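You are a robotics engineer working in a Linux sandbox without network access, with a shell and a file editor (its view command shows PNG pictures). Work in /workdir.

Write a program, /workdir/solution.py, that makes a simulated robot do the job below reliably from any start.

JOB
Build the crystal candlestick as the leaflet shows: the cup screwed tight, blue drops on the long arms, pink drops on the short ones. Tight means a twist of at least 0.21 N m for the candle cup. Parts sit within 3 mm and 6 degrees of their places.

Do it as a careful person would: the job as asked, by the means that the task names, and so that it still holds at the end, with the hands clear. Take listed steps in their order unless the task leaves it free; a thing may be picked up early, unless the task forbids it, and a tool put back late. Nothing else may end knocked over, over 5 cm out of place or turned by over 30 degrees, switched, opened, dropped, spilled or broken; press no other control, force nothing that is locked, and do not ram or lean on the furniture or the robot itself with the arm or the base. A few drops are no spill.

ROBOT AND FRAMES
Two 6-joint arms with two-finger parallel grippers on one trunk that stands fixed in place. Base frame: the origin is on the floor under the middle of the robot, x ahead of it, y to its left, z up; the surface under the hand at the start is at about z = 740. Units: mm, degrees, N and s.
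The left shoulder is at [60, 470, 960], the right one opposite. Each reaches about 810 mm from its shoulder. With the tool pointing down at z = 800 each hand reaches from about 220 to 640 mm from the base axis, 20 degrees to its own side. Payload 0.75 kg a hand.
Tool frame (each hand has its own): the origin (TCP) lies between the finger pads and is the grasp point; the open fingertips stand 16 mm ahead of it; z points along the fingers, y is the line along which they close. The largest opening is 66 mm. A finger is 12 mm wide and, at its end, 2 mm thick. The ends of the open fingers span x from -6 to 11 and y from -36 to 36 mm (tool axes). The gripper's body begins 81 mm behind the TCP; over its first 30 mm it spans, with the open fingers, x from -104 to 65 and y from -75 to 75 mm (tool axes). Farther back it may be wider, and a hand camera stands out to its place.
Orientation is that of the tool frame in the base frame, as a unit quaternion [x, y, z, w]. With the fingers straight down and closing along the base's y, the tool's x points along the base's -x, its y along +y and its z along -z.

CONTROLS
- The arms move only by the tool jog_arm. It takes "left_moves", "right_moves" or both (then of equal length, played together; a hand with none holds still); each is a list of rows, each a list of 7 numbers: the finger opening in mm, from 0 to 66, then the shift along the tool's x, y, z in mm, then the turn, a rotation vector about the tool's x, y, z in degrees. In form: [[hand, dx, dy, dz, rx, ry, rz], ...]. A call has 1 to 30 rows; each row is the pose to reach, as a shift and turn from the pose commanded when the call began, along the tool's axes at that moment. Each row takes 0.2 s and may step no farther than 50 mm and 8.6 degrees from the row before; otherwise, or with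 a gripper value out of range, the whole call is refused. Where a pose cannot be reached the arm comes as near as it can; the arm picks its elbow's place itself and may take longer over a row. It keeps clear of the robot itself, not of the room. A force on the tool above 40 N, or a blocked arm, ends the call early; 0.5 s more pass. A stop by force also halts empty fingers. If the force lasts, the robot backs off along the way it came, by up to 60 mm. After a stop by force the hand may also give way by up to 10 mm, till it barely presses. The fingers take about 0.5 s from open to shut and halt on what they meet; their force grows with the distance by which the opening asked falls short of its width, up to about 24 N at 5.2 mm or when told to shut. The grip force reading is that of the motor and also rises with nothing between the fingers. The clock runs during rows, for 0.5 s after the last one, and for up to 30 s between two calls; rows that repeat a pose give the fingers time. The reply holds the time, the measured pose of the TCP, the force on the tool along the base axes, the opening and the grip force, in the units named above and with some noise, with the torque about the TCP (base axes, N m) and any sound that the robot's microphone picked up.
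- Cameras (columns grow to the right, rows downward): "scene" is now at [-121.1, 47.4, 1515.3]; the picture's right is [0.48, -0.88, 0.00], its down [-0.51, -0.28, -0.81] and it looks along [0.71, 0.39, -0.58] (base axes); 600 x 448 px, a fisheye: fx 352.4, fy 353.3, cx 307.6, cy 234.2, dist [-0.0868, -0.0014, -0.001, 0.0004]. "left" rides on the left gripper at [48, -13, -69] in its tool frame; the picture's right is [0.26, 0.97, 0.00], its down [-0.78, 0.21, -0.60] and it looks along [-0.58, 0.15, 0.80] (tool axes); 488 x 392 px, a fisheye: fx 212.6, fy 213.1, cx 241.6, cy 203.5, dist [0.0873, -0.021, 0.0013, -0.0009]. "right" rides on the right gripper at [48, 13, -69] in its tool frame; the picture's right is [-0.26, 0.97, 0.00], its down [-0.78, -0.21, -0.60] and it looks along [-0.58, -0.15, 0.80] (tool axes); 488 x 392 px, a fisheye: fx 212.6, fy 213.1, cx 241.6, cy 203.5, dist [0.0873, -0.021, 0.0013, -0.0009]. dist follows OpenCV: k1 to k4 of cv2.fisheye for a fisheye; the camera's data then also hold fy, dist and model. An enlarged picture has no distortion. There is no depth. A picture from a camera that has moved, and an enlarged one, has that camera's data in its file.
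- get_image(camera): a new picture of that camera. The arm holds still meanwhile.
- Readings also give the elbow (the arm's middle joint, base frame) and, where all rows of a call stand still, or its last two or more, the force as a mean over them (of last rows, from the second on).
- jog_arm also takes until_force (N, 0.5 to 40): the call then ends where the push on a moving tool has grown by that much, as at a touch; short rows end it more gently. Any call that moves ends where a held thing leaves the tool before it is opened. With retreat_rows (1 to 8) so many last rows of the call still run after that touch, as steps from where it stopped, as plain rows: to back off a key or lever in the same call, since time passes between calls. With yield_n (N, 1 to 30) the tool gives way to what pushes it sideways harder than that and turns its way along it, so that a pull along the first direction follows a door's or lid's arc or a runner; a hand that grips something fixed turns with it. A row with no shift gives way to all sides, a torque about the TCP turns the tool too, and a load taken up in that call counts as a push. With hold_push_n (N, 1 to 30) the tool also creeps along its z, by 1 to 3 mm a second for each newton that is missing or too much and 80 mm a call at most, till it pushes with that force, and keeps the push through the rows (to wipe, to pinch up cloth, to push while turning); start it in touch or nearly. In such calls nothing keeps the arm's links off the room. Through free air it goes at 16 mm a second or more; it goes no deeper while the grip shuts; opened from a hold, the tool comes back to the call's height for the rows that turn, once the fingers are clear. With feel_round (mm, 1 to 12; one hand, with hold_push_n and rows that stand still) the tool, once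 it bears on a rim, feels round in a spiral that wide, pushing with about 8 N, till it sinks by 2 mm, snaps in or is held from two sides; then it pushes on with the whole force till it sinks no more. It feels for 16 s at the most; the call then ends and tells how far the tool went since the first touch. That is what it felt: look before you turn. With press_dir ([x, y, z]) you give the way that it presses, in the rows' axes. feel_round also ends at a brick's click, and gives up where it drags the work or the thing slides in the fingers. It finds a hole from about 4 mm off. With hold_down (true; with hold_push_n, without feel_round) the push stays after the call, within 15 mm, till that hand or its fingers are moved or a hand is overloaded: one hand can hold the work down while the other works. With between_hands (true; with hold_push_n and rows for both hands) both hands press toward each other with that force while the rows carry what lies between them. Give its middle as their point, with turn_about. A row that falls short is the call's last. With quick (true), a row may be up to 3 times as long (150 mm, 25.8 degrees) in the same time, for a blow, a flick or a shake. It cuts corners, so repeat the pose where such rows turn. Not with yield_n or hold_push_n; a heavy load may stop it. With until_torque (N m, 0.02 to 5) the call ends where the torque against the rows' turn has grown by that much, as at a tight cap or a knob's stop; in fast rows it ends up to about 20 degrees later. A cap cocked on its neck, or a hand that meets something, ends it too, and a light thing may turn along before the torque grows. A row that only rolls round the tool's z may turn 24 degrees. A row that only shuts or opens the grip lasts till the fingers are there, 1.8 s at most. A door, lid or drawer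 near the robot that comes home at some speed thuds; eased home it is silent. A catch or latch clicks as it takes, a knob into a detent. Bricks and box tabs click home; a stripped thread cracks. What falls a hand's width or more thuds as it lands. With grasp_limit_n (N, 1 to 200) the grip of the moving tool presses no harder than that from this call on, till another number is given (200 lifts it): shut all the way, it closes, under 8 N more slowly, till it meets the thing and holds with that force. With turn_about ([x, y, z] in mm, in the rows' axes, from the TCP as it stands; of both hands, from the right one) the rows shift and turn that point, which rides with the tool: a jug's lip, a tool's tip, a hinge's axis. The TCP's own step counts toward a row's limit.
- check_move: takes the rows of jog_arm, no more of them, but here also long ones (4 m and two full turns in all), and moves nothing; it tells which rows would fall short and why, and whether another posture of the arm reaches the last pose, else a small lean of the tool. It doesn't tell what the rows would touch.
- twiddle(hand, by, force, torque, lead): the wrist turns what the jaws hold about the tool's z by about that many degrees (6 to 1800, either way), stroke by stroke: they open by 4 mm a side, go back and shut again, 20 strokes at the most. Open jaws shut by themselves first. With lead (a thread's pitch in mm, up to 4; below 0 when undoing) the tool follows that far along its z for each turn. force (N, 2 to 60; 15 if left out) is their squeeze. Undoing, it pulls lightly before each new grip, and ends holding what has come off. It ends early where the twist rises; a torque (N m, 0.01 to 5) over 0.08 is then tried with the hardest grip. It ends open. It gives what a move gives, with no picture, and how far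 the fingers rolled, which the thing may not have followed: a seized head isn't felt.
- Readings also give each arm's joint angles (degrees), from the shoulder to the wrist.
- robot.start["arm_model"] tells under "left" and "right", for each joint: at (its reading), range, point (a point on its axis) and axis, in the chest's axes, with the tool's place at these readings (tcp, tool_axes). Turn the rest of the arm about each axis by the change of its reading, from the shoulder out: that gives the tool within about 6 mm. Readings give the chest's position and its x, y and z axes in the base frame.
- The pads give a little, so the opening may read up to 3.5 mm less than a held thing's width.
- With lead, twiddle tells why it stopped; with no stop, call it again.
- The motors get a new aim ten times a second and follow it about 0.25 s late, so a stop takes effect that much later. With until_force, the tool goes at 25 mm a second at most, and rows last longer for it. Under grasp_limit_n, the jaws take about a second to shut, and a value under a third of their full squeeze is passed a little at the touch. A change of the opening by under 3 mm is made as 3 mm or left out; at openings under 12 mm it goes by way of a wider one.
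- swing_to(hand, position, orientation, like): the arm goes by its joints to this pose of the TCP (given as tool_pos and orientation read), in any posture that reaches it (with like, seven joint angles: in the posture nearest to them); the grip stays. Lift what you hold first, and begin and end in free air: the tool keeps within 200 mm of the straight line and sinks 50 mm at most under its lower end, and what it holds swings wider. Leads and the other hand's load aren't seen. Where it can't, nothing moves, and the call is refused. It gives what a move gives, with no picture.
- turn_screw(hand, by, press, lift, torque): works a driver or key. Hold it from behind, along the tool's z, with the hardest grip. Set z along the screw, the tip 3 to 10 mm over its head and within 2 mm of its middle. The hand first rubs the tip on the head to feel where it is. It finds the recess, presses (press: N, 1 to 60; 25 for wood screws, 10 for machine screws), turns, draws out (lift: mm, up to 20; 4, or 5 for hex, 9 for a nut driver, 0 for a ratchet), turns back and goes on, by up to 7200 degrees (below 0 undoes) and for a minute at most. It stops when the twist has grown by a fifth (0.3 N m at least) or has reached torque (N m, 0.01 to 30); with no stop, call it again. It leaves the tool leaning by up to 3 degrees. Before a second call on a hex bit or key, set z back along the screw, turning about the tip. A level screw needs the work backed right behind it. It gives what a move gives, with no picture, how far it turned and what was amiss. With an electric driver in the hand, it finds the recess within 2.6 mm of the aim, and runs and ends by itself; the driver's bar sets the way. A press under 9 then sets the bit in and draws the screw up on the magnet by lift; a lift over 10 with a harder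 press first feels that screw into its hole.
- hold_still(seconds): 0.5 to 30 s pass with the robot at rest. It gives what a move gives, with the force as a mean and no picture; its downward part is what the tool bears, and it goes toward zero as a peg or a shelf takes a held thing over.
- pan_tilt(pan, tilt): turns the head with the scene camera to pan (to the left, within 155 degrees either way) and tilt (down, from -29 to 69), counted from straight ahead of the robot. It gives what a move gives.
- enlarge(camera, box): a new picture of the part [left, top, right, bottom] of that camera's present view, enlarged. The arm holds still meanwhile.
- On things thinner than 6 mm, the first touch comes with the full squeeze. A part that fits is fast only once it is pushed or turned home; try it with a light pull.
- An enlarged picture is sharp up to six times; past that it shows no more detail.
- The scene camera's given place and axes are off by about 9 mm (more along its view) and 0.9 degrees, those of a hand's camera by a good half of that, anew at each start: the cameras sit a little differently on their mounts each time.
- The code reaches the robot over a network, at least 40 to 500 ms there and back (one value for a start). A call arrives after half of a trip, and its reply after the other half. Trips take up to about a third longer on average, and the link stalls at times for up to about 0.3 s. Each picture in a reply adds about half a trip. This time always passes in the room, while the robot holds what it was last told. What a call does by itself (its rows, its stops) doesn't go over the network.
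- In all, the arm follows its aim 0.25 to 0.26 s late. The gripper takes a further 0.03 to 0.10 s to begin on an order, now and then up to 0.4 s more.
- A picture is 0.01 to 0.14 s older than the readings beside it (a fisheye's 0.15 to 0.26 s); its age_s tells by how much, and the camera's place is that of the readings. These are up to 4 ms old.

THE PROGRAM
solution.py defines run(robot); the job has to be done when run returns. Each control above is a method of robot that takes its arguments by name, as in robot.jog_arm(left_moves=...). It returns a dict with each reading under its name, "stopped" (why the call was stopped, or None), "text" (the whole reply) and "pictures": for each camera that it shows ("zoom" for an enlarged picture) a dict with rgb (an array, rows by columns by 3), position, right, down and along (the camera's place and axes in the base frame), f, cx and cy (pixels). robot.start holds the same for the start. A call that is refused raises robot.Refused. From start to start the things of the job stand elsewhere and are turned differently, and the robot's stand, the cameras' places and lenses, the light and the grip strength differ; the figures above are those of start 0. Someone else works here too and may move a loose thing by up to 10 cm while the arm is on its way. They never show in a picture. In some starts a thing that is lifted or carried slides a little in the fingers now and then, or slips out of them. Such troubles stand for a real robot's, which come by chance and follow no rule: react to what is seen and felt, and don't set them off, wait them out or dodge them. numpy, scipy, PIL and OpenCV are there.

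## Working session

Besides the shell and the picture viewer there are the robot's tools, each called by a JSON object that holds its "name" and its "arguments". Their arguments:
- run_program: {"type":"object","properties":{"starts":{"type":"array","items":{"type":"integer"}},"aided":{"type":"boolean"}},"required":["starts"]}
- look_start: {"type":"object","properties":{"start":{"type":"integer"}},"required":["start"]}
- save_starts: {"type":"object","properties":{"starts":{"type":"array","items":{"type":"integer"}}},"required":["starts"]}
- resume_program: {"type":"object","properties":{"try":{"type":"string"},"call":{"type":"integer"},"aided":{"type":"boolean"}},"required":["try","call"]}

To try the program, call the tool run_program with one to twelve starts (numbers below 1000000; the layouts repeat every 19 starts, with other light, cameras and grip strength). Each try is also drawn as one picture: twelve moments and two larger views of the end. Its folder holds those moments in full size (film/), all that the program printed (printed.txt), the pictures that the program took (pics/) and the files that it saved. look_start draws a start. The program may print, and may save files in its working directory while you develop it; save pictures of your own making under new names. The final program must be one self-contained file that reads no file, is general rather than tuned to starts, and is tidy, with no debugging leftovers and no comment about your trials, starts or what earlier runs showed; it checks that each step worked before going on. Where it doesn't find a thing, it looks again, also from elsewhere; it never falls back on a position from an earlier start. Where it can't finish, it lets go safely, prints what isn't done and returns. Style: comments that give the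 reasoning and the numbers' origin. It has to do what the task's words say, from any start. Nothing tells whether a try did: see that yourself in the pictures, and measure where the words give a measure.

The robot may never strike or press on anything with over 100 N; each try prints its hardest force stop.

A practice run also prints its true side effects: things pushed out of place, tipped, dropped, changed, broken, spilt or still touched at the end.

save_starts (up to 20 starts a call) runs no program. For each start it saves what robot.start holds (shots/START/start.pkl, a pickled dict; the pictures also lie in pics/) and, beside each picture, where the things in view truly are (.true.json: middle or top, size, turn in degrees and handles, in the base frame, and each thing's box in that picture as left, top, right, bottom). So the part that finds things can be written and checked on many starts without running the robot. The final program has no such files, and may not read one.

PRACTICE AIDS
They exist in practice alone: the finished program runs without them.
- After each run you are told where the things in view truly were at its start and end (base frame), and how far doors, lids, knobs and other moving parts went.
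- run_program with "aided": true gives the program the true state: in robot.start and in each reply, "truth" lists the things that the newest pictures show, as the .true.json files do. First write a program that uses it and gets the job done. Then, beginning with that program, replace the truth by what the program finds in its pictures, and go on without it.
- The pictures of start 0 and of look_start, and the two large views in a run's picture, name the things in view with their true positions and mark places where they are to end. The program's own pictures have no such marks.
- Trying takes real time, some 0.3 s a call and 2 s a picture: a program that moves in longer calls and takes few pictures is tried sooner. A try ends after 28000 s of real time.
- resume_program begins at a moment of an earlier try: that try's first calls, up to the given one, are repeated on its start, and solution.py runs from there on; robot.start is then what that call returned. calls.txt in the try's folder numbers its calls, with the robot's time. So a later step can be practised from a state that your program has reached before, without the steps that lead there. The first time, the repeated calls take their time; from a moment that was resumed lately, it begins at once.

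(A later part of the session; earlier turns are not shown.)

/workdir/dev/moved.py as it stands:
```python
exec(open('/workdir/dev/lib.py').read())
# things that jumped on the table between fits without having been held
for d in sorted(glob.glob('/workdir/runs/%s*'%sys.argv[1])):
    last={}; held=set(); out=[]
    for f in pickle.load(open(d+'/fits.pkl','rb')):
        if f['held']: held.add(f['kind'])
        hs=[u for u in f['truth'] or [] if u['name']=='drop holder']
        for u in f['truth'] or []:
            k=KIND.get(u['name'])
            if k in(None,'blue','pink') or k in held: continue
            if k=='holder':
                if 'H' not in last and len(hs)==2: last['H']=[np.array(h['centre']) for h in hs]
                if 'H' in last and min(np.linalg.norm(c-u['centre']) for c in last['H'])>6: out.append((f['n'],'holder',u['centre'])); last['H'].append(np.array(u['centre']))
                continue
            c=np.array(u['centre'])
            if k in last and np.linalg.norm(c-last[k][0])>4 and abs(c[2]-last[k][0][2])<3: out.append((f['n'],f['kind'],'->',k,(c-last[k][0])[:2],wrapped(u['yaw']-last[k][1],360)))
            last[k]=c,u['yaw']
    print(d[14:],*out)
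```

```bash
cd /workdir && cat src/f_hand.py src/g_plan.py
```

```text
# ---------------------------------------------------------------- moving an arm

# A joint stays behind its aim by a band of friction against its last direction of travel, by a
# share of its load (per N m) and by a rest. These are first guesses; each move refines them.
LAG = np.array([[0.12, 0.74, 0.38, 0.12, 0.16, 0.13], [0, -0.115, -0.1, -0.5, -0.4, 0], [0] * 6]).T * DEG
LAG_DOUBT = np.array([[0.03, 0.12, 0.08, 0.04, 0.05, 0.04], [0, 0.02, 0.03, 0.2, 0.2, 0], [0.1] * 6]).T * DEG
LAG_SCATTER = np.array([0.08, 0.12, 0.18, 0.17, 0.2, 0.18]) * DEG
STIFFNESS = np.array([4.0, 4.2, 3.0, 0.7, 0.7, 0.15]) / DEG      # N m per radian
ROLL_FRICTION = 0.05                                              # N m
ROW_SHIFT, ROW_TURN = 28.0, 5.5 * DEG     # a row's limits, less room for the friction bands
OPEN = 66.0


def within_range(q):
    return bool(((q >= JOINT_LOW) & (q <= JOINT_HIGH)).all())


class Hand(ArmModel):
    """An arm that is steered by its joints' readings and keeps clear of what the world holds."""

    def __init__(self, robot, world, side):
        super().__init__(world.errors, side, robot.start)
        self.robot, self.world, self.held, self.grip = robot, world, None, OPEN
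        self.reply, self.parked, self.adrift = robot.start, False, True
        self.aim = self.wanted = self.q               # joint angles: as commanded, as meant
        self.way = np.zeros(6)                        # -1 to 1: where in its friction band
        self.lags, self.lags_cov = LAG.copy(), LAG_DOUBT[..., None] ** 2 * np.eye(3)

    def take(self, reply):
        self.reply, self.opening = reply, reply[self.name + '_grip_width']
        self.q = joints_for(self.name, self.pose_in(reply))
        return reply

    def causes(self, q):
        return np.c_[self.way, gravity_load(*forward(self.name, q), self.payload), np.ones(6)]

    def lag(self, q):
        """How far the aim has to lead for the joints to get to q on their present way."""
        return (self.lags * self.causes(q)).sum(1)

    def learn(self):
        """A Kalman step for the lag of each joint that has just been driven in free air."""
        causes = self.causes(self.q)
        self.lags_cov[:, 2, 2] += (0.3 * LAG_SCATTER) ** 2
        for k in np.flatnonzero(abs(self.way) == 1):
            push = self.lags_cov[k] @ causes[k]
            gain = push / (causes[k] @ push + LAG_SCATTER[k] ** 2)
            miss = self.aim[k] - self.q[k] - self.lags[k] @ causes[k]
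            self.lags[k] += gain * np.clip(miss, -DEG, DEG)
            self.lags_cov[k] -= np.outer(gain, push)

    def send(self, aims, **options):
        """One call of jog_arm through these commanded joint angles."""
        origin = inverse(forward(self.name, self.aim)[0])
        rows = [[float(self.grip), *(between(np.eye(4), origin @ forward(self.name, aim)[0])
                                     / spread(1, 1)).round(3).tolist()] for aim in aims]
        before = self.q  #D
        self.take(self.robot.jog_arm(**{self.name + '_moves': rows}, **options))
        self.aim = aims[-1]
        DBG.move(self, before, len(rows), options)  #D
        if self.reply['stopped']:
            self.lost_aim()
        return self.reply

    def lost_aim(self):
        """After a call that chose its own end, the aim is only known to lie near the readings."""
        self.way[:], self.wanted, self.aim, self.adrift = 0, self.q, self.q, True

    def swing(self, q):
        """In free air: to these readings by the robot's own path, which leaves the aim known."""
        self.way[:] = 0
        aim = q + self.lag(q)
        pose = forward(self.name, aim)[0]
        self.take(self.robot.swing_to(
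            hand=self.name, position=pose[:3, 3].tolist(), like=np.insert(aim / DEG, 2, 0).tolist(),
            orientation=Rotation.from_matrix(pose[:3, :3]).as_quat().tolist()))
        self.aim, self.wanted, self.adrift = aim, self.q, False

    def aims_along(self, corners, pace):
        """An aim for each row along straight lines through these readings, easing in and out."""
        corners = np.vstack([self.wanted, corners])
        # Each call's aim scatters by a millimetre or so; a joint that has nowhere to go is left
        # in the middle of its friction band, where that doesn't stir it.
        self.way[np.ptp(corners, axis=0) < 0.1 * DEG] = 0
        rows = [0.0]
        for first, second in zip(corners, corners[1:]):
            poses = [forward(self.name, q)[0] for q in np.linspace(first, second, 3)]
            steps = np.array([between(*poses[:2]), between(*poses[1:])])
            rows.append(rows[-1] + 1e-6 + 2 / pace * max(
                np.linalg.norm(steps[:, :3], axis=1).max() / ROW_SHIFT,
                np.linalg.norm(steps[:, 3:], axis=1).max() / ROW_TURN))
        count = int(np.ceil(rows[-1] + 1.2))
        speeds = np.minimum(np.minimum(np.arange(count) + 1.5, np.arange(count, 0, -1) - 0.2), 2)
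        aims = []
        for stop in np.cumsum(speeds) / speeds.sum() * rows[-1]:
            q = np.array([np.interp(stop, rows, column) for column in corners.T])
            self.way = np.clip(self.way + (q - self.wanted) / (0.08 * DEG), -1, 1)
            self.wanted = q
            aims.append(q + self.lag(q))
        return aims + aims[-1:] * 2     # time to come to rest, as pictures are a quarter second old

    def follow(self, legs, pace, learn=True):
        aims = [aim for leg in legs for aim in self.aims_along(leg, pace)]
        self.parked = False
        for part in np.array_split(aims, int(np.ceil(len(aims) / 30))):
            if self.send(part)['stopped']:
                raise Setback(f"the {self.name} arm was stopped: {self.reply['stopped']}")
        miss = between(forward(self.name, self.q)[0], forward(self.name, self.wanted)[0])
        if np.linalg.norm(miss / spread(25, 10)) > 1:     # twice what friction can explain
            self.lost_aim()
            raise Setback(f'the {self.name} arm has not gone where it was sent')
        if learn and not self.adrift:
            self.learn()

    def readings_for(self, tool):
        """Like joints_to, but never more than 2 degrees into the margins of the joints' ranges."""
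        q = np.clip(self.joints_to(tool), JOINT_LOW - 2 * DEG, JOINT_HIGH + 2 * DEG)
        if np.linalg.norm(between(self.tool_at(q), tool) / spread(25, 7)) > 1:
            raise Setback(f'the {self.name} arm does not reach that far')
        return q

    def line_to(self, tool):
        """Joint readings along a straight line to this true pose; None if any is out of range."""
        start = self.tool_at(self.wanted)
        twist = between(start, tool)
        count = 1 + int(max(np.linalg.norm(twist[:3]) / 12, np.linalg.norm(twist[3:]) / (8 * DEG)))
        line = [self.joints_to(nudged(start, twist * (k + 1) / count)) for k in range(count)]
        return line if all(map(within_range, line[1:] or line)) else None

    def move(self, tool, pace=0.5, learn=True):
        self.follow([self.line_to(tool) or [self.readings_for(tool)]], pace, learn)

    def settle(self, tool, within=1.0, tries=4):
        """Works the tool to this true pose against friction, as near as it gets in so many tries."""
        goal = self.readings_for(tool)
        for attempt in range(tries + 1):
            miss = between(self.tool, tool)
            off = np.linalg.norm(miss * [1, 1, 0.5, 40, 40, 25])
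            if off <= within or (attempt == tries and off < 6):
                DBG.say('      settled', attempt, miss / spread(1, 1))  #D
                return
            _, points, axes = forward(self.name, self.q)
            reach = np.linalg.norm(np.cross(axes, tool[:3, 3] - points), axis=1) + 25
            wrong = abs(goal - self.q) * reach > within / 2
            self.way, self.wanted = np.sign(goal - self.q) * wrong, np.where(wrong, goal, self.q)
            self.send([self.wanted + self.lag(goal)] * 2)
            self.learn()
        self.lost_aim()
        raise Setback(f'the {self.name} arm stays {off:.0f} mm off its goal')

    def press(self, force, rows=3):
        """From rest against something firm: bears straight down on it with this force (N)."""
        tool, points, axes = forward(self.name, self.q)
        torques = -force * np.cross(axes, tool[:3, 3] - points)[:, 2] / 1000
        self.way, self.wanted = np.clip(torques * 4, -1, 1), self.q
        last = self.q + self.lag(self.q) + torques / STIFFNESS
        return self.send([*np.linspace(self.aim, last, rows + 1)[1:], last])

    def roll(self, angle, step, **options):
        """Turns the last joint alone; clockwise as seen from the wrist if the angle is positive."""
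        turns = np.linspace(0, angle, 1 + int(np.ceil(abs(angle) / step)))[1:]
        for part in np.array_split(turns, int(np.ceil(max(abs(angle) / (170 * DEG), len(turns) / 30)))):
            steps = (part - part[0] + turns[0])[:, None] * np.eye(6)[5] * MIRROR[self.name]
            self.wanted = self.wanted + steps[-1]
            if self.send(self.aim + steps, **options)['stopped']:
                break
        return self.reply

    def twist(self):
        """The torque (N m) with which the wrist turns clockwise, beyond its own friction.

        The reading scatters by 0.035 N m, so it is averaged with what the joint's lag tells.
        """
        lag = MIRROR[self.name] * (self.aim - self.q)[5] * STIFFNESS[5]
        read = -np.dot(self.reply[self.name + '_ft_torque'], self.tool[:3, 2])
        DBG.say('      twist lag %.3f read %.2f' % (lag, read), self.reply[self.name + '_contact_force'], self.opening, self.reply[self.name + '_gripper_force'])  #D
        return (2 * lag + read) / 3 - ROLL_FRICTION

    def fingers(self, opening, rows=4):
        """Opens or shuts the fingers while the arm rests where it is."""
        self.grip, self.way[:], self.wanted = opening, 0, self.q
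        self.send([self.q + self.lag(self.q)] * rows)

    def grips(self, kind):
        """Whether the fingers have shut to that part's width, less what the pads give."""
        return -5 < self.opening - GRIPS[kind][2] < 3

    def room(self, tool, points, opening=None, cargo=None):
        """The clearance of fingers, and of body, forearm and cargo, from points, table, platform."""
        opening = self.opening if opening is None else opening
        _, joints, _ = forward(self.name, joints_for(self.name, tool))
        along = np.clip((points - joints[2]) @ (joints[3] - joints[2]) / FOREARM ** 2, 0, 1)
        forearm = np.linalg.norm(points - joints[2] - np.outer(along, joints[3] - joints[2]), axis=1)
        near = carry(inverse(tool), points[np.linalg.norm(points - carry(tool, -60 * Z), axis=1) < 240])
        bulk = [(piece, np.eye(4)) for piece in HAND_BODY]
        if cargo:
            bulk.append((HULLS[cargo[0]], cargo[1]))
        gaps = []
        for solids in (finger_solids(np.eye(4), opening), bulk):
            corners = np.vstack([carry(tool @ pose, piece.corners) for piece, pose in solids])
            gaps.append(min([corners[:, 2].min() - TABLE, PLATFORM.distance(corners).min()]
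                            + [piece.distance(carry(inverse(pose), near)).min(initial=60)
                               for piece, pose in solids]))
        return gaps[0], min(gaps[1], forearm.min(initial=500) - 45)

    def route(self, goal):
        """Corners in joint space of a free path to these readings: direct, else over the top."""
        points = self.world.obstacles()
        cargo = (self.held.kind, self.held.own) if self.held else None
        error = self.tool @ inverse(forward(self.name, self.q)[0])

        def gap(q):
            tool = error @ forward(self.name, q)[0]
            return min(self.room(tool, points, self.grip or None, cargo)), tool[:3, 3]

        def free(first, second, margin):
            """The margin has to be kept all along, but toward the ends it narrows to theirs."""
            share, length = 0.0, np.abs((second - first) * [600, 600, 500, 200, 200, 120]).sum() + 1
            while share < 1:
                room, place = gap(first + share * (second - first))
                needed = min(margin, *(min(0.8 * least, least) - 1 + np.linalg.norm(place - end) / 5
                                       for least, end in ends))
                if room < needed:
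                    return False
                share += (room - needed + max(needed / 2, 4)) / length
            return True

        def raised(q, shift):
            pose = shifted(forward(self.name, q)[0], shift)
            return np.clip(joints_for(self.name, pose), JOINT_LOW, JOINT_HIGH)

        start = self.wanted
        ends = gap(start), gap(goal)
        for margin in (30, 15):
            if free(start, goal, margin):
                return [goal]
            for attempt in range(40):
                shifts = ((attempt % 5 + 1) * 35 * Z
                          + (attempt > 4) * self.world.random.normal(0, 35, (2, 3)))
                up, over = raised(start, shifts[0]), raised(goal, shifts[1])
                for path in ([over, goal], [up, goal], [up, over, goal]):
                    legs = list(zip([start] + path, path))
                    if all(free(*leg, margin) for leg in legs[::-1]):
                        return path
        raise Setback(f'no free way for the {self.name} arm')

    def travel(self, tool):
        if self.adrift:
            self.swing(self.q)
        # The arm trails its aim and would cut the corners, so it comes to rest at each.
        self.follow([[corner] for corner in self.route(self.readings_for(tool))],
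                    0.7 if self.held else 1.0)

    def park(self):
        """Out to its own side, where it neither hides the table nor hinders the other arm."""
        if not self.parked:
            self.travel(self.parking())
            self.parked = True

    def parking(self):
        return frame([330, -500 * MIRROR[self.name], 1050], tool_axes(0, 0))

    def picture(self, points, margin=0.0, widest=150):
        if self.white is None:
            self.white = table_colour(self.robot.get_image(camera=self.name)['pictures'][self.name]['rgb'])
        self.age()
        return Picture(self, enlarge(self.robot, self, points, margin, widest), self.white)

    def sees(self, point):
        """Whether the point lies within 45 degrees of the camera's axis and near enough to tell."""
        ahead = carry(inverse(self.eye), point)
        return np.hypot(ahead[0], ahead[1]) < ahead[2] and np.linalg.norm(ahead) < 450

    def look(self, thing, part=None, least=0.5):
        """Takes a picture of the thing, or of some points of it, and fits it."""
        return self.world.fit(self.picture_of(thing, part), thing, least)

    def picture_of(self, thing, part=None, margin=5.0):
        """The picture leaves the more margin, the less sure the thing's place is."""
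        points = (np.vstack([carry(pose, piece.corners) for piece, pose in thing.marks()[0]])
                  if part is None else carry(thing.pose, part))
        rates = np.linalg.solve(lever(points.mean(0)), thing.rates() - self.eye_rates())[:3]
        doubt = np.sqrt(np.trace(rates @ self.errors.cov @ rates.T) / 2)
        return self.picture(points, margin + 2.5 * doubt)

    def look_at_fingers(self):
        """With the empty fingers half shut, so that both tips fit into one sharp picture."""
        self.fingers(24.0)
        picture = self.picture(carry(self.tool, block((-10, 10), (-22, 22), (-12, 16))), 12)
        self.grip = OPEN
        return self.fit_fingers(picture)

    def fit_fingers(self, picture):
        """From a wrong distance one finger alone may fit, so several are tried; all rests on this
        fit, so it only counts if three quarters of the outline are found."""
        errors, along = self.errors, self.camera.start + 2
        x, cov = errors.x, errors.cov
        trials = [(0.75, x, cov)]
        for sigmas in range(-3, 4):
            errors.x, errors.cov = x.copy(), cov
            errors.x[along] += sigmas * np.sqrt(cov[along, along])
            merit = self.world.fit(picture, Fingertips(self)) - 0.02 * abs(sigmas)
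            trials.append((merit, errors.x, errors.cov))
        _, errors.x, errors.cov = max(trials, key=lambda trial: trial[0])
        return errors.x is not x


# ---------------------------------------------------------------- choosing grips and places

# The least that a plan leaves: mm round the fingers, mm round the rest of the arm, and degrees of
# the elbow's range. Once under way, the barest will do.
CLEARANCE, CRAMPED, BAREST = (3, 8, 7), (1, 5, 3), (0, 2, 0)
TILTS = np.array([0, 10, 20, 30, 40, 50, -12, -25]) * DEG


def opening_for(kind, cramped=False):
    return min(OPEN, GRIPS[kind][2] + (9 if cramped else 14 if kind in DROP_HEIGHT else 20))


def grip_pose(kind, yaw, tilt):
    """The tool's pose in the part's frame."""
    height, ahead, _ = GRIPS[kind]
    axes = tool_axes(yaw, tilt)
    return frame(height * Z - ahead * axes[:, 2], axes)


def strain(hand, tool, elbow_room):
    """A cost of this pose for the arm: nearly stretched, wrist near its limits; else infinite."""
    q = joints_for(hand.name, tool)
    room = np.minimum(q - JOINT_LOW, JOINT_HIGH - q) / DEG
    if room.min() < 0 or room[2] < elbow_room:
        return np.inf
    return np.maximum(0, 1 - room / [10, 10, 32, 40, 20, 40]) ** 2 @ [3, 3, 5, 3, 3, 3] + abs(q[5]) / 3


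def pose_cost(hand, tools, points, opening, least=CLEARANCE):
    """The worst strain and crowding over these tool poses; infinite if one is barred."""
    cost = max(strain(hand, tool, least[2]) for tool in tools)
    if np.isinf(cost):
        return cost
    gaps = np.min([hand.room(tool, points, opening) for tool in tools], axis=0)
    if (gaps < least[:2]).any():
        return np.inf
    return cost + 3 * (np.maximum(0, 1 - gaps / [12, 25]) ** 2).sum()


def backed(tool, distance):
    """The tool drawn back along its fingers."""
    return shifted(tool, -distance * tool[:3, 2])


def ways_to_take(hands, thing, cramped=False):
    """Yields (cost, hand, yaw, tilt) of each grip with which the thing can be taken and lifted.

    For a cramped place it tries more turns and tilts, opens less and makes do with less room.
    """
    points = hands[0].world.obstacles([thing])
    step = 180 if thing.kind in DROP_HEIGHT else 5 if cramped else 15
    tilts = np.arange(-25, 56, 5) * DEG if cramped else TILTS
    for tilt, hand, yaw in itertools.product(tilts, hands, np.arange(0, 360, step) * DEG):
        tool = thing.pose @ grip_pose(thing.kind, yaw, tilt)
        cost = pose_cost(hand, [tool, backed(tool, 50), shifted(tool, 30 * Z)], points,
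                         opening_for(thing.kind, cramped), CRAMPED if cramped else CLEARANCE)
        if np.isfinite(cost):
            yield cost + abs(tilt) + (tilt < 0) / 2, hand, yaw, tilt


def ease_of_taking(hands, thing):
    """The cost of the best grip, capped; the search ends at the first that is good enough."""
    least = 20.0
    for way in ways_to_take(hands, thing):
        least = min(least, way[0])
        if least < 2.5:
            return 2.5
    return least


def best_setting(hand, kind, grip, poses, rise, skip=()):
    """Of these poses for a part held by this grip, the easiest to come down on: (cost, pose)."""
    points = hand.world.obstacles(skip)
    costs = [pose_cost(hand, [pose @ grip, shifted(pose @ grip, rise * Z)], points, opening_for(kind))
             for pose in poses]
    return (min(costs), poses[int(np.argmin(costs))]) if poses else (np.inf, None)


def best_way(hands, thing, goals, rise, cramped=False):
    """The hand and grip that best serve both to take the thing and to set it into a goal."""
    best, least, onward = None, np.inf, {}
    for cost, hand, yaw, tilt in sorted(ways_to_take(hands, thing, cramped), key=lambda way: way[0]):
        if cost >= least:
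            break
        grip = grip_pose(thing.kind, yaw, tilt)
        # Goals are turned in even steps, and grips that differ by such a step fare alike.
        key = hand, tilt, round(yaw / DEG) % (360 // len(goals))
        if key not in onward:
            onward[key] = best_setting(hand, thing.kind, grip, goals, rise, [thing])[0]
        if cost + onward[key] < least:
            best, least = (hand, grip), cost + onward[key]
    return best


def viewpoints(hand, point, distance):
    """Easy tool poses that point at this point from that far, well clear of everything."""
    points, outward = hand.world.obstacles(), heading(point - SHOULDER[hand.name])
    tools = [backed(frame(point, tool_axes(outward + yaw * DEG, tilt * DEG)), distance)
             for tilt in (20, 0, 40) for yaw in (0, -30, 30, -60, 60)]
    return [tool for tool in tools if pose_cost(hand, [tool], points, OPEN, (35, 40, 7)) < 4]


def varied(hand, tools, count):
    """Yields so many of these tool poses, each as unlike the earlier ones in posture as can be."""
    joints = np.array([joints_for(hand.name, tool) * [2, 2, 2, 1, 1, 0.7] for tool in tools])
    apart = np.full(len(tools), 10.0)
    for _ in range(min(count, len(tools))):
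        pick = int(apart.argmax())
        apart = np.minimum(apart, np.linalg.norm(joints - joints[pick], axis=1))
        yield tools[pick]


def turned(place, step=15, first=0.0):
    return [upright(place, first + angle * DEG) for angle in range(0, 360, step)]


def distance_to_stretch(points, first, second):
    """Level distances between points and the stretches from first to second; these broadcast."""
    run, off = (second - first)[..., :2], (points - first)[..., :2]
    share = np.clip((off * run).sum(-1) / ((run * run).sum(-1) + 1e-9), 0, 1)
    return np.linalg.norm(off - share[..., None] * run, axis=-1)


def level_distance(points, place):
    return np.linalg.norm((points - place)[..., :2], axis=-1)


# How far from the stem a loose part has to stand, so that the hand's body (75 to 104 mm round the
# TCP) can fetch it past what is built by then: the bare stem, or the crown with its 84 mm arms.
ELBOW_ROOM = {'round bead': 115, 'long bead': 115, 'crown': 170, 'cup': 170, 'candle': 160}


def building_site(world, table):
    """Where to build, and the loose parts that have to be set aside first.

    The left hand has to get over the stem with its fingers straight down, to screw the cup on,
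    and the right hand has to bring the drops to it.
    """
    foot = world.all('foot')[0]
    inland = cv2.distanceTransform(np.pad(table, 1).astype(np.uint8), cv2.DIST_L2, 3)[1:-1, 1:-1] * CELL
    places = np.vstack([foot.place, GRID[(inland > 80) & (GRID[..., 0] > 300)]])
    left, right = (level_distance(places, SHOULDER[side]) for side in SIDES)
    cost = (np.maximum(0, left - 480) / 35) ** 2 + (np.maximum(0, right - 590) / 45) ** 2
    cost += 100 * ((left > 535) | (right > 700) | (left < 330)) + level_distance(places, foot.place) / 200
    cost[1:] += 1.5
    in_way = {}
    for thing in world.things:
        away = level_distance(places, thing.place)
        if isinstance(thing, Holder):
            ends = carry(thing.pose, [[-73, 0, 0], [73, 0, 0]])
            passing = np.min([distance_to_stretch(ends[0] + share * (ends[1] - ends[0]), foot.place, places)
                              for share in np.linspace(0, 1, 6)], axis=0)
            now = distance_to_stretch(foot.place, *ends)
            cost += 100 * (passing < min(105, now - 2))
            cost += (np.maximum(0, 195 - distance_to_stretch(places, *ends)) / 15) ** 2
        elif thing.kind in ELBOW_ROOM and not thing.built_in:
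            passing = distance_to_stretch(thing.place, foot.place, places)
            now = level_distance(thing.place, foot.place)
            in_way[thing] = ((away < ELBOW_ROOM[thing.kind])
                             | (passing < min(RADIUS['foot'] + RADIUS[thing.kind] + 10, now - 1)))
            cost += 4 * in_way[thing]
    best = cost.argmin()
    DBG.say('site', places[best], 'cost', cost[best], 'left', left[best], 'right', right[best], [t.kind for t in in_way if in_way[t][best]])  #D
    return places[best], [thing for thing in in_way if in_way[thing][best]]


def spare_places(world, table, thing, site):
    """Places to set the thing aside, the best first: clear of the building site, of the foot's way
    there and of all else."""
    inland = cv2.distanceTransform(np.pad(table, 1).astype(np.uint8), cv2.DIST_L2, 3)[1:-1, 1:-1] * CELL
    radius = RADIUS[thing.kind]
    places = GRID[::3, ::3][inland[::3, ::3] > radius + 25]
    foot = world.all('foot')[0]
    places = places[(level_distance(places, site) > ELBOW_ROOM[thing.kind] + 12)
                    & (distance_to_stretch(places, foot.place, site) > RADIUS['foot'] + radius + 20)]
    others = world.obstacles([thing])[::3]
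    room = np.array([level_distance(others, place).min() for place in places]) - radius
    reach = np.minimum(*(level_distance(places, shoulder) for shoulder in SHOULDER.values()))
    cost = ((np.maximum(0, 60 - room) / 12) ** 2 + (np.maximum(0, reach - 520) / 50) ** 2
            + level_distance(places, thing.place) / 300 + 100 * (room < 20))
    # Of the best few places, prefer those where it doesn't bar the way to its neighbours.
    hands, tried, stood = list(world.arms.values()), [], (thing.base, thing.parent)
    while len(tried) < 8 and cost.min(initial=100) < 100:
        place, own = places[cost.argmin()], cost.min()
        cost[level_distance(places, place) < 45] = 100
        near = [other for other in world.things if other.kind in GRIPS and other is not thing
                and not other.built_in and level_distance(other.place, place) < 220]
        thing.base, thing.parent = NOWHERE, None
        own -= sum(ease_of_taking(hands, other) for other in near)
        thing.base = upright(place)
        tried.append((own + sum(ease_of_taking(hands, other) for other in near + [thing]), place))
    thing.base, thing.parent = stood
    return [place for _, place in sorted(tried, key=lambda pair: pair[0])]
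```

```bash
cd /workdir && cat src/z_dbg.py build.py resume.py sub.py rep.py lg.sh; ls; ls dev
```

```text
class DBG:  #D
    ims=[]; quiet=False; save=False; n=0; tag=''  #D
    log=None  #D
    @classmethod  #D
    def out(c,*a,**k):  #D
        if c.save and not c.log: c.log=open('log.txt','w')  #D
        print(*a,file=c.log,flush=True)  #D
    @classmethod  #D
    def say(c,*a):  #D
        c.out(*[np.round(x,1) if isinstance(x,(np.ndarray,float)) and not (isinstance(x,float) and abs(x)<1) else x for x in a],flush=True)  #D
    @classmethod  #D
    def fit(c,pic,thing,o,found,good,L):  #D
        if 'miss' not in L or len(o)<20:  #D
            if not c.quiet: c.out('   fit',pic.camera.name,thing.kind,'too few',len(o))  #D
            return  #D
        if c.quiet==2 or (pic.camera.name=='scene' and c.save and L['doubt'][0,0]>100): return  #D
        c.n+=1  #D
        if c.save: import pickle; h=pic.camera; c.fits.append(dict(n=c.n,pic=c.pics,kind=thing.kind,cam=h.name,eye=h.eye,pose=thing.pose,white=h.white,held=bool(thing.hand),tool=getattr(h,'tool',None),w=getattr(h,'opening',0),truth=c.truth)); c.n%5 or pickle.dump(c.fits,open('fits.pkl','wb'))  #D
        if not c.quiet: c.out('   fit#%d %s %s n%d found %.2f col %.2f mah %.1f %s'%(c.n,pic.camera.name,thing.kind,len(o),found,o.colour_share(),L['pull']@L['twist'],'' if good else 'REJECTED'),(L['twist']/[1,1,1,DEG,DEG,DEG]).round(1),c.true(thing) if good and thing.kind!='fingers' else '')  #D
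        im=np.ascontiguousarray((np.clip(pic.rgb[...,::-1]*.8,0,1)**.8*255).astype(np.uint8))  #D
        for p,e,k,b in zip(o.pixels,L['miss'],L['contrast'],o.blur): cv2.circle(im,tuple(np.round(p*8).astype(int)),7,(0,255,0) if abs(e)<2*b and k>.04 else (0,0,255),-1,cv2.LINE_AA,3)  #D
        cv2.putText(im,'%d %s %.2f %s'%(c.n,thing.kind,found,'' if good else 'NO'),(4,40),0,.8,(255,0,255),2)  #D
        if c.save: cv2.imwrite('f%03d.jpg'%c.n,im)  #D
        else: c.ims.append(im)  #D
    moves=[]; fits=[]; pics=0  #D
    @classmethod  #D
    def move(c,h,before,n,o):  #D
        import pickle  #D
        c.moves.append(dict(side=h.name,before=before,q=h.q,aim=h.aim,wanted=h.wanted,way=h.way.copy(),n=n,o=o,payload=h.payload,F=h.reply[h.name+'_contact_force'],T=h.reply[h.name+'_ft_torque'],clock=h.reply['clock'],w=h.opening))  #D
        if h.reply['stopped']: c.out('      call',o,'STOP:',h.reply['stopped'],'F',h.reply[h.name+'_contact_force'],'T',h.reply[h.name+'_ft_torque'],[(k,v) for k,v in h.reply.items() if k[:4] not in('left','righ','text','trut','pict','cloc','stop','ches','head')])  #D
        if c.save and len(c.moves)%10==0: pickle.dump(c.moves,open('moves.pkl','wb'))  #D
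    truth=None  #D
    KIND={'candlestick foot':'foot','round stem bead':'round bead','long stem bead':'long bead','hook crown':'crown','candle':'candle','long prism drop':'blue','short prism drop':'pink','candle cup':'cup','drop holder':'holder'}  #D
    @classmethod  #D
    def final(c,job):  #D
        import pickle; c.step('END'); pickle.dump(c.fits,open('fits.pkl','wb')); pickle.dump(c.moves,open('moves.pkl','wb'))  #D
        if c.truth: [c.say('   final',t.kind,c.rel(job,t)) for t in job.world.things if t.built_in]  #D
    @classmethod  #D
    def start(c,robot):  #D
        import time  #D
        c.save=True; np.set_printoptions(suppress=True,linewidth=200,precision=2); c.calls=c.clock=0  #D
        class R:  #D
            def __getattr__(s,n):  #D
                f=getattr(robot,n)  #D
                if n in('start','Refused'): return f  #D
                def g(**k):  #D
                    r=f(**k); c.calls+=1; c.pics+=n=='enlarge'; c.truth=r.get('truth') or c.truth; c.clock=r.get('clock',getattr(c,'clock',0)); return r  #D
                return g  #D
        c.raw=R(); return c.raw  #D
    @classmethod  #D
    def step(c,*a):  #D
        c.say('== call %d t %.0f'%(c.calls,c.clock),*a)  #D
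    @classmethod  #D
    def mark(c,job,name,number=None):  #D
        import pickle  #D
        c.step('MARK',name,number); G=globals()  #D
        class P(pickle.Pickler):  #D
            def persistent_id(s,o): return 'robot' if o is job.robot else 'NOWHERE' if o is NOWHERE else o.__name__ if isinstance(o,type) and G.get(o.__name__) is o else None  #D
        for h in job.hands: h.reply={k:v for k,v in h.reply.items() if k not in('pictures','arm_model')}  #D
        for h in job.hands+[job.head]: h.lens=dict(h.lens,rgb=np.zeros(h.lens['rgb'].shape[:2]+(0,),np.uint8))  #D
        P(open('ck%d.pkl'%c.calls,'wb')).dump((job,number,c.calls))  #D
    @classmethod  #D
    def load(c,robot,data):  #D
        import pickle,io,zlib,base64  #D
        G=globals()  #D
        class U(pickle.Unpickler):  #D
            def persistent_load(s,n): return robot if n=='robot' else G[n]  #D
        job,number,c.calls=U(io.BytesIO(zlib.decompress(base64.b64decode(data)))).load(); c.clock=0  #D
        return job,number  #D
    @classmethod  #D
    def rel(c,job,t):  #D
        if not c.truth: return ''  #D
        c.raw.get_image(camera='scene'); m=[u for u in c.truth if c.KIND.get(u['name'])==t.kind]; f=[u for u in c.truth if c.KIND.get(u['name'])=='foot']  #D
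        if not m or not f: return 'TRUE unseen'  #D
        u=min(m,key=lambda u:np.linalg.norm(u['centre']-carry(t.pose,[0,0,u['size'][2]/2]))); f=f[0]; d=np.array(u['centre'])-f['centre']; z=u['centre'][2]-740  #D
        if t.kind in DROP_HEIGHT: d=np.array(u['centre'])-np.mean([v['centre'] for v in c.truth if c.KIND.get(v['name']) in('crown','cup')] or [f['centre']],0)  #D
        if t.kind in DROP_HEIGHT: return 'TRUE r-L %.1f off %.1f ringz %.1f yaw %.0f tilt %s/%s'%(np.hypot(*d[:2])-ARM_LENGTH[t.kind],wrapped(heading(d)-f['yaw']*DEG,45*DEG)*np.hypot(*d[:2]),z+u['size'][2]/2-140,wrapped(u['yaw']-f['yaw'],45),u['tilt'],f['tilt'])  #D
        return 'TRUE %s z %.1f yaw %.0f tilt %s/%s foot %s %.0f'%(d[:2],z-u['size'][2]/2,wrapped(u['yaw']-f['yaw'],360),u['tilt'],f['tilt'],f['centre'][:2],f['yaw'])  #D
    @classmethod  #D
    def true(c,t):  #D
        m=[u for u in c.truth or [] if c.KIND.get(u['name'])==('holder' if 'holder' in t.kind else t.kind)]  #D
        if not m: return ''  #D
        p=carry(t.pose,[0,0,m[0]['size'][2]/2]); u=min(m,key=lambda u:np.linalg.norm(u['centre']-p))  #D
        return ' err %s yaw %.0f tilt %.0f/%s'%((p-u['centre']).round(1),wrapped(t.yaw/DEG-u['yaw'],90),lean_of(t.pose)/DEG,u['tilt'])  #D
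import glob,sys,re
def text(debug=True,extra=None):
    fs=sorted(glob.glob('/workdir/src/[a-y]_*.py'))
    s=''.join(open(f).read() for f in fs)
    if debug:
        s+='\n'+open('/workdir/src/z_dbg.py').read()
        if extra: s+='\n'+open(extra).read()
    else:
        s=''.join(l for l in s.splitlines(True) if not l.rstrip().endswith('#D')).rstrip()+'\n'
    return s
if __name__=='__main__':
    a=sys.argv[1:]
    open('/workdir/solution.py','w').write(text(debug='final' not in a,extra=next((x for x in a if x.endswith('.py')),None)))
# resume.py RUN CALL [body.py] : solution.py that loads a checkpoint; body gets `job`, `robot`, `number`
import sys,glob,zlib,base64,build,textwrap
d=glob.glob('/workdir/runs/%s*'%sys.argv[1])[0]
data=base64.b64encode(zlib.compress(open('%s/ck%s.pkl'%(d,sys.argv[2]),'rb').read())).decode()
body=open(sys.argv[3]).read() if len(sys.argv)>3 else 'job.build()\n'
open('/workdir/solution.py','w').write(build.text()+'\ndef run(robot):\n    robot=DBG.start(robot); job,number=DBG.load(robot,%r)\n'%data+textwrap.indent(body,'    '))
print(d.split('/')[-1])
def sub(f,a,b):
    f='/workdir/src/'+f if '/' not in f else f
    s=open(f).read(); assert s.count(a)==1,(f,a,s.count(a)); open(f,'w').write(s.replace(a,b))
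def cut(f,a,b,new):
    f='/workdir/src/'+f if '/' not in f else f
    s=open(f).read(); assert s.count(a)==1,(f,a,s.count(a)); i=s.index(a); j=s.index(b,i+1) if b else len(s); open(f,'w').write(s[:i]+new+s[j:])
import sys,glob,re,collections
for d in sorted(glob.glob('/workdir/runs/%s*'%sys.argv[1]),key=lambda d:(d[:17],int(d.split('start')[-1]))):
    L=open(d+'/log.txt').read().splitlines(); o=[d[14:]]
    o.append('tight '+' '.join('%.2f'%float(l.split()[1]) for l in L if 'tightened' in l))
    o.append('strokes %d'%sum('stroke' in l for l in L))
    o.append('turns '+' '.join('%s'%l.split('by')[1].strip()[:-2] for l in L if 'turn by' in l))
    q=[float(l.split('off by')[1]) for l in L if 'quarters' in l]; o.append('off '+' '.join('%d'%x for x in q if abs(x)>8)+' (%d)'%len(q))
    o.append('seat %d'%sum('released' in l for l in L)); o.append('aims %d'%sum('MARK over' in l for l in L))
    f=[l.split() for l in L if 'final' in l and 'r-L' in l]
    if f: o.append('dev '+' '.join('%.1f'%(float(x[4])+8) for x in f)+' tilt<=%d yaw<=%d'%(max(int(x[12].split('/')[0]) for x in f),max(abs(float(x[10])) for x in f)))
    r=collections.Counter(re.match(r'\s*fit#\d+ \w+ (.*?) n\d',l).group(1) for l in L if 'REJECTED' in l and 'crown' not in l and 'scene' not in l)
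    o.append('rej '+str(dict(r)))
    print(' | '.join(o))
    for l in L:
        if 'SETBACK' in l or 'NOT THR' in l or ('STOP' in l and 'until_torque' not in l) or 'search' in l: print('    ',l[:int(sys.argv[2]) if len(sys.argv)>2 else 150])
#!/bin/bash
# lg.sh RUN [from-pattern] : short log
f=$(ls -d /workdir/runs/$1* | head -1)/log.txt
if [ -n "$2" ]; then sed -n "/$2/,/${3:-ZZZZ}/p" $f; else cat $f; fi | sed -e 's/ col [0-9.]*//' -e 's/  */ /g' -e 's/found //' -e 's/ n[0-9][0-9]* / /' | cut -c1-${W:-150}
build.py
dev
lg.sh
mont.py
pics
rep.py
resume.py
runs
shots
solution.py
src
start0
sub.py
base0.py
drift.py
dropfit.py
fing.py
geo.py
kin.py
lib.py
moved.py
over.py
plot.py
replay.py
see0.py
slides.py
surv.py
t1.py
t2.py
t3.py
t4.py
t5.py
t6.py
t7.py
t8.py
x_cap.py
x_cup.py
x_servo.py
x_survey.py
```

```bash
cd /workdir && cat dev/replay.py dev/lib.py dev/slides.py; grep -n "bring long\|SETBACK" runs/030*start23/log.txt | head; grep -l "left the tool" runs/*/log.txt
```

```text
exec(open('/workdir/dev/lib.py').read())
DBG.quiet=2
class Cam:
    def __init__(s,f,W): s.eye,s.name,s.tool,s.opening,s.W=f['eye'],f['cam'],f['tool'],f['w'],W
    def eye_rates(s): return np.zeros((6,len(s.W.errors.x)))
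def records(runs,kind,hand=True):
    for d in sorted(sum((glob.glob('/workdir/runs/%s*'%r) for r in runs),[])):
        P=sorted(glob.glob(d+'/pics/*zoom.png'),key=lambda p:int(p.split('/')[-1].split('_')[0])); seen=set()
        for f in pickle.load(open(d+'/fits.pkl','rb')):
            if f['kind']==kind and (f['cam']!='scene')==hand and f['pic'] not in seen:
                seen.add(f['pic']); yield dict(f,run=d[14:],file=P[f['pic']-1])
def setup(f):
    W=World(); c=Cam(f,W); W.arms={c.name:c}; J=json.load(open(f['file'][:-4]+'.json')); J['rgb']=cv2.imread(f['file'])[...,::-1]
    t=W.all(f['kind'])[0]; t.put(f['pose'],spread(1.5,1.5)); return W,t,Picture(c,J,f['white'])
import sys,pickle,json,time
sys.path.insert(0,'/workdir')
import build
open('/tmp/built.py','w').write(build.text())
exec(compile(build.text(),'/tmp/built.py','exec'))
np.set_printoptions(suppress=True,linewidth=170,precision=2)
def show(ims,cols=4,size=330,f='/tmp/a.png'):
    ims=[cv2.resize(i,(size,int(size*i.shape[0]/i.shape[1])),interpolation=cv2.INTER_AREA) for i in ims]
    h=max(i.shape[0] for i in ims); ims=[np.pad(i,((0,h-i.shape[0]),(0,0),(0,0))) for i in ims]
    while len(ims)%cols: ims.append(ims[0]*0)
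    cv2.imwrite(f,np.vstack([np.hstack(ims[i:i+cols]) for i in range(0,len(ims),cols)]))
KIND={'candlestick foot':'foot','round stem bead':'round bead','long stem bead':'long bead','hook crown':'crown','candle':'candle','long prism drop':'blue','short prism drop':'pink','candle cup':'cup','drop holder':'holder'}
def true_things(n):
    d=json.load(open('/workdir/shots/%d/pics/000_scene.true.json'%n)); d=d if isinstance(d,list) else d['things']
    return [(KIND[t['name']],upright([t['centre'][0],t['centre'][1],t['foot_top_z'][0]],(t['yaw']+(90 if t['name']=='drop holder' else 0))*DEG)) for t in d if t['name'] in KIND]
import zlib,base64,glob
class Fake:
    class Refused(Exception): pass
def ck(run,call):
    d=glob.glob('/workdir/runs/%s*'%run)[0]
    job,number=DBG.load(Fake(),base64.b64encode(zlib.compress(open('%s/ck%s.pkl'%(d,call),'rb').read())))
    return job
def pk(run,name): return pickle.load(open(glob.glob('/workdir/runs/%s*'%run)[0]+'/%s.pkl'%name,'rb'))
import sys
exec(open('/workdir/dev/lib.py').read())
# true motion of held things in the fingers, from the truth's tilt and the fitted own pose
for d in sorted(sum((glob.glob('/workdir/runs/%s*'%r) for r in sys.argv[1].split(',')),[]),key=lambda d:(d[:17],int(d.split('start')[-1]))):
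    F=pickle.load(open(d+'/fits.pkl','rb')); o=[]; last={}
    for f in F: last[f['pic'],f['kind']]=f
    for f in last.values():
        if not f['held'] or f['kind'] not in GRIPS or f['tool'] is None: continue
        p=carry(inverse(f['tool'])@f['pose'],GRIPS[f['kind']][0]*Z)-GRIPS[f['kind']][1]*Z
        if np.linalg.norm(p)>4 or lean_of(f['pose'])>7*DEG: o.append('#%d %s %s %.0f'%(f['n'],f['kind'],p.round(),lean_of(f['pose'])/DEG))
    if o: print(d[14:],' | '.join(o))
113:== call 108 t 177 bring long bead
124:== call 113 t 190 SETBACK put on the long bead the left arm has not gone where it was sent
125:== call 115 t 192 SETBACK clear the hands the left arm has not gone where it was sent
126:== call 117 t 195 SETBACK clear the hands the left arm has not gone where it was sent
127:== call 119 t 198 SETBACK clear the hands the left arm has not gone where it was sent
runs/016_start8/log.txt
runs/022_start0/log.txt
runs/028_start0/log.txt
runs/028_start13/log.txt
```

```bash
cd /workdir && sed -n 108,128p runs/030*start23/log.txt | cut -c1-170; for r in 016_start8 022_start0 028_start0 028_start13; do echo "--- $r"; grep -n -B6 -A4 "left the tool" runs/$r/log.txt | cut -c1-210; done
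```

```text
   fit#74 left long bead n184 found 0.75 col 0.85 mah 10.8  [-2.5 -5.3 17.8 -0.1 -0.1  0.1]  err [-0.6 -3.5  0.1] yaw -28 tilt 0/0
   fit#75 left long bead n237 found 0.65 col 0.69 mah 15.0  [-0.  -1.7 10.3  0.1 -0.4  0.1]  err [ 0.1 -3.4  0.1] yaw -28 tilt 0/0
   fit#76 left long bead n234 found 0.54 col 0.73 mah 7.1  [ 0.2 -0.7  5.4  0.  -0.5  0.3]  err [ 0.3 -3.1  0. ] yaw -29 tilt 0/0
      settled 0 [ 0.6  0.4 -0.9 -0.3  0.1 -0.4]
   width 31.2
== call 108 t 177 bring long bead
   fit#77 left long bead n217 found 0.56 col 0.68 mah 5.9 REJECTED [-0.2  0.6  2.8 -4.5 -1.2 -0.6] 
   fit#78 left long bead n111 found 0.76 col 0.85 mah 14.2  [-0.6  7.7  1.2 -9.4  1.8 -2.1]  err [ 3.8 -8.2  5.3] yaw -9 tilt 54/1
   fit#79 left long bead n110 found 0.55 col 0.79 mah 1.1  [-0.3  3.4 -1.8 -1.9 -0.1  0.2]  err [ 1.1 -5.6  2.8] yaw -22 tilt 31/1
   fit#80 left long bead n108 found 0.54 col 0.81 mah 0.9  [ 0.2  1.1 -0.3 -0.2  1.  -0.2]  err [ 0.5 -4.2  1.1] yaw -24 tilt 14/1
   fit#81 left long bead n109 found 0.71 col 0.84 mah 1.5  [-0.2  0.8  3.  -5.6 -1.1 -0.7]  err [ 1.  -5.1 -0.6] yaw -26 tilt 5/1
   fit#82 left long bead n110 found 0.85 col 0.57 mah 3.5  [  0.6  -1.7   0.1 -13.6  -2.9  -1.8]  err [-0.7 -2.5 -0.9] yaw -26 tilt 1/1
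   fit#83 left long bead n108 found 0.83 col 0.59 mah 12.1  [  0.5  -1.9   0.9 -26.4  -5.5  -4.2]  err [-0.7 -2.7 -1.3] yaw -26 tilt 3/1
   fit#84 left long bead n102 found 0.57 col 0.45 mah 12.3 REJECTED [ -0.9  -0.7   6.5 -25.2  -5.4  -4.2] 
   fit#85 left long bead n109 found 0.78 col 0.86 mah 1.0  [-0.1 -0.   2.6 -0.3  0.2 -0.1]  err [ 4.  -8.3  5.1] yaw -9 tilt 54/1
   fit#86 left foot n242 found 0.94 col 0.88 mah 0.3  [ 0.2 -0.1  1.3 -0.   0.  -0. ]  err [-1.3 -1.7 -0.5] yaw 0 tilt 0/0
== call 113 t 190 SETBACK put on the long bead the left arm has not gone where it was sent
== call 115 t 192 SETBACK clear the hands the left arm has not gone where it was sent
== call 117 t 195 SETBACK clear the hands the left arm has not gone where it was sent
== call 119 t 198 SETBACK clear the hands the left arm has not gone where it was sent
== call 119 t 198 END
--- 016_start8
42-   fit#7 left crown n453 found 0.07 col 0.05 mah 0.4 REJECTED [-0.3  0.3  0.2 -0.   0.6 -0.7] 
43-      settled 4 [ 0.   1.4 -2.3  0.4  0.3 -0.3]
44-width 28.5
45-lag -1.27 [0.05, -0.01, 0.17] [0.5, -0.6, -0.4] [ 0.6 -1.3 48.3] [('foot', [342.0, 65.0, 817.0], -160.0, 0), (' cup', [342.0, 65.0, 901.0], -35.0, 0)]
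46-lag -0.86 [-0.06, -0.16, 0.1] [-2.5, 2.8, -0.3] [ 0.6 -0.9 48.5] [('foot', [343.0, 63.0, 817.0], 125.0, 0), (' cup', [343.0, 63.0, 901.0], -111.0, 0)]
47-lag -0.75 [0.14, 0.15, 0.09] [-0.9, 2.8, 0.3] [ 1.5  0.1 48.6] [('foot', [339.0, 62.0, 817.0], 58.0, 0), (' cup', [339.0, 62.0, 901.0], -179.0, 0)]
48:      call {} STOP: stopped in row 8 (left hand): the held thing left the tool; the commanded pose is now the measured one F [1.6, -1.4, -1.3] T [-0.03, 0.03, 0.0] []
49-lag 0.06 [-0.03, 0.03, 0.0] [1.6, -1.4, -1.3] [ 6.3  0.2 50.5] [('foot', [331.0, 75.0, 818.0], 30.0, 2), (' cup', [329.0, 77.0, 903.0], 153.0, 2)]
50-== call 279 t 515 MARK stroke None
--- 022_start0
236-   fit#116 right blue n223 found 0.87 col 0.96 mah 8.2  [-1.7  0.3 -3.4 -0.7 -0.1 -3.6]  err [-1.  -4.4  0.3] yaw 2 tilt 3/3
237-== call 395 t 611 MARK hang blue drop 4 10
238-== call 395 t 611 turn by 90.0
239-   fit#117 left crown n474 found 0.82 col 0.81 mah 0.6  [-0.1 -0.1  0.8 -0.1  0.1 -0. ]  err [-0.4 -4.5 -0.3] yaw 0 tilt 0/0
240-   fit#118 left crown n313 found 0.94 col 0.89 mah 3.5  [ 0.7 -0.7  0.8 -0.1  1.9 -2.6]  err [-1.  -3.9 -0.3] yaw 4 tilt 0/0
241-      settled 4 [ 1.  -1.5  2.2 -0.6 -0.6  0.7]
242:      call {} STOP: stopped in row 15 (left hand): the held thing left the tool; the commanded pose is now the measured one F [2.0, -1.1, 2.5] T [-0.02, 0.08, 0.0] []
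243-   fit#119 left crown n489 found 0.60 col 0.67 mah 6.4 REJECTED [-1.5  7.5  5.9 -0.  -0.9  1.4] 
244-   fit#120 left crown n508 found 0.77 col 0.82 mah 5.3  [-1.5  7.4  5.6 -0.2 -3.8  5.4]  err [-1.4 -2.9 -0.3] yaw -0 tilt 0/0
245-   fit#121 left crown n507 found 0.76 col 0.82 mah 14.1  [-1.5  7.5  5.6 -0.4 -9.8 13.4]  err [-1.4 -2.9 -0.3] yaw 0 tilt 0/0
246-   fit#122 left crown n486 found 0.58 col 0.67 mah 16.4 REJECTED [ -1.7   7.4   6.    0.4  11.1 -14.6] 
--- 028_start0
126-   fit#73 left crown n633 found 0.76 col 0.91 mah 1.2  [ 0.9 -0.3  1.  -0.2  0.1 -0.1]  err [ 1.  -2.5 -0. ] yaw 0 tilt 0/0
127-   fit#74 left crown n572 found 0.84 col 0.97 mah 0.9  [ 0.3 -0.1  0.3 -0.1 -0.  -0.1]  err [ 1.  -2.3 -0. ] yaw 0 tilt 0/0
128-   fit#75 left crown n540 found 0.89 col 0.98 mah 1.3  [ 0.1 -0.3  0.3 -0.  -0.   0. ]  err [ 1.  -2.2 -0. ] yaw 0 tilt 0/0
129-      settled 1 [-1.1 -0.1 -0.7  0.1 -0.1 -0. ]
130-   width 21.6
131-== call 174 t 282 bring crown
132:      call {} STOP: stopped in row 8 (left hand): the held thing left the tool; the commanded pose is now the measured one F [-2.5, 0.7, -0.4] T [-0.02, -0.27, -0.01] []
133:== call 175 t 285 SETBACK put on the crown the left arm was stopped: stopped in row 8 (left hand): the held thing left the tool; the commanded pose is now the measured one
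134-   fit#76 scene foot n105 found 0.97 col 0.89 mah 1.1  [ 1.1  0.5 -8.6  0.1  0.3  0.3]  err [-1.  -5.  -0.5] yaw -0 tilt 0/0
135-   fit#77 scene cup n28 found 1.00 col 1.00 mah 0.2  [ 1.3  0.1 -0.3 -0.  -0.2 -0.2]  err [ 0.5 -5.   0.5] yaw -23 tilt 0/0
136-   fit#78 scene blue holder n45 found 0.96 col 0.99 mah 0.5  [ 1.1 -0.2  9.1  0.1 -0.2 -0.1] 
137-   fit#79 scene pink holder n33 found 0.94 col 1.00 mah 0.0  [ 0.3  0.  -0.4 -0.  -0.1 -0.1] 
--- 028_start13
76-   fit#48 right cup n214 found 0.94 col 0.89 mah 0.5  [ 0.2  0.8 -1.1  0.1 -0.2  0.4]  err [-1.2  2.3  0.5] yaw 11 tilt 0/0
77-== call 87 t 145 take foot left tilt 10.0
78-   fit#49 left foot n363 found 0.97 col 0.99 mah 4.4  [ 4.2  1.9 -2.   0.2 -0.1  0.2]  err [-3.3 11.8 -0.5] yaw 1 tilt 0/0
79-   fit#50 left foot n330 found 0.93 col 1.00 mah 4.9  [-0.7  2.  -2.5  0.  -0.1 -0. ]  err [-3.2 11.5 -0.5] yaw 1 tilt 0/0
80-   fit#51 left foot n298 found 0.92 col 0.99 mah 4.1  [-0.4  1.5 -2.4  0.1  0.   0. ]  err [-3.3 11.3 -0.5] yaw 1 tilt 0/0
81-      settled 1 [ 0.7  0.7  0.4  0.1 -0.2  0. ]
82:      call {} STOP: stopped in row 4 (left hand): the held thing left the tool; the commanded pose is now the measured one F [0.5, 0.8, 0.2] T [-0.17, -0.09, 0.0] []
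83-   width 0.0
84-== call 96 t 164 SETBACK stand the foot within reach the fingers shut to 0 mm on the foot
85-   fit#52 scene foot n125 found 0.99 col 0.95 mah 1.3  [1.3 0.6 4.3 0.1 0.1 0.3]  err [-4.   9.1 -0.5] yaw 2 tilt 0/0
86-   fit#53 scene crown n224 found 0.94 col 0.71 mah 0.0  [ 0.9  0.  -0.9  0.  -0.  -0. ]  err [-7.1  9.6 -0. ] yaw 1 tilt 0/0
```

```bash
cd /workdir && python3 dev/slides.py 028,029,030 | cut -c1-260; python3 dev/moved.py 028,029,030 2>&1 | cut -c1-200 | head -40
```

```text
028_start0 #66 long bead [ 6.  0. 12.] 18 | #69 long bead [ 6.  0. 13.] 0
028_start13 #42 long bead [ 2.  0. -6.] 2
029_start13 #90 long bead [ 0.  1. -3.] 10
030_start23 #85 long bead [-6.  1. -5.] 54
030_start31 #103 crown [ 1. -0.  4.] 0
```

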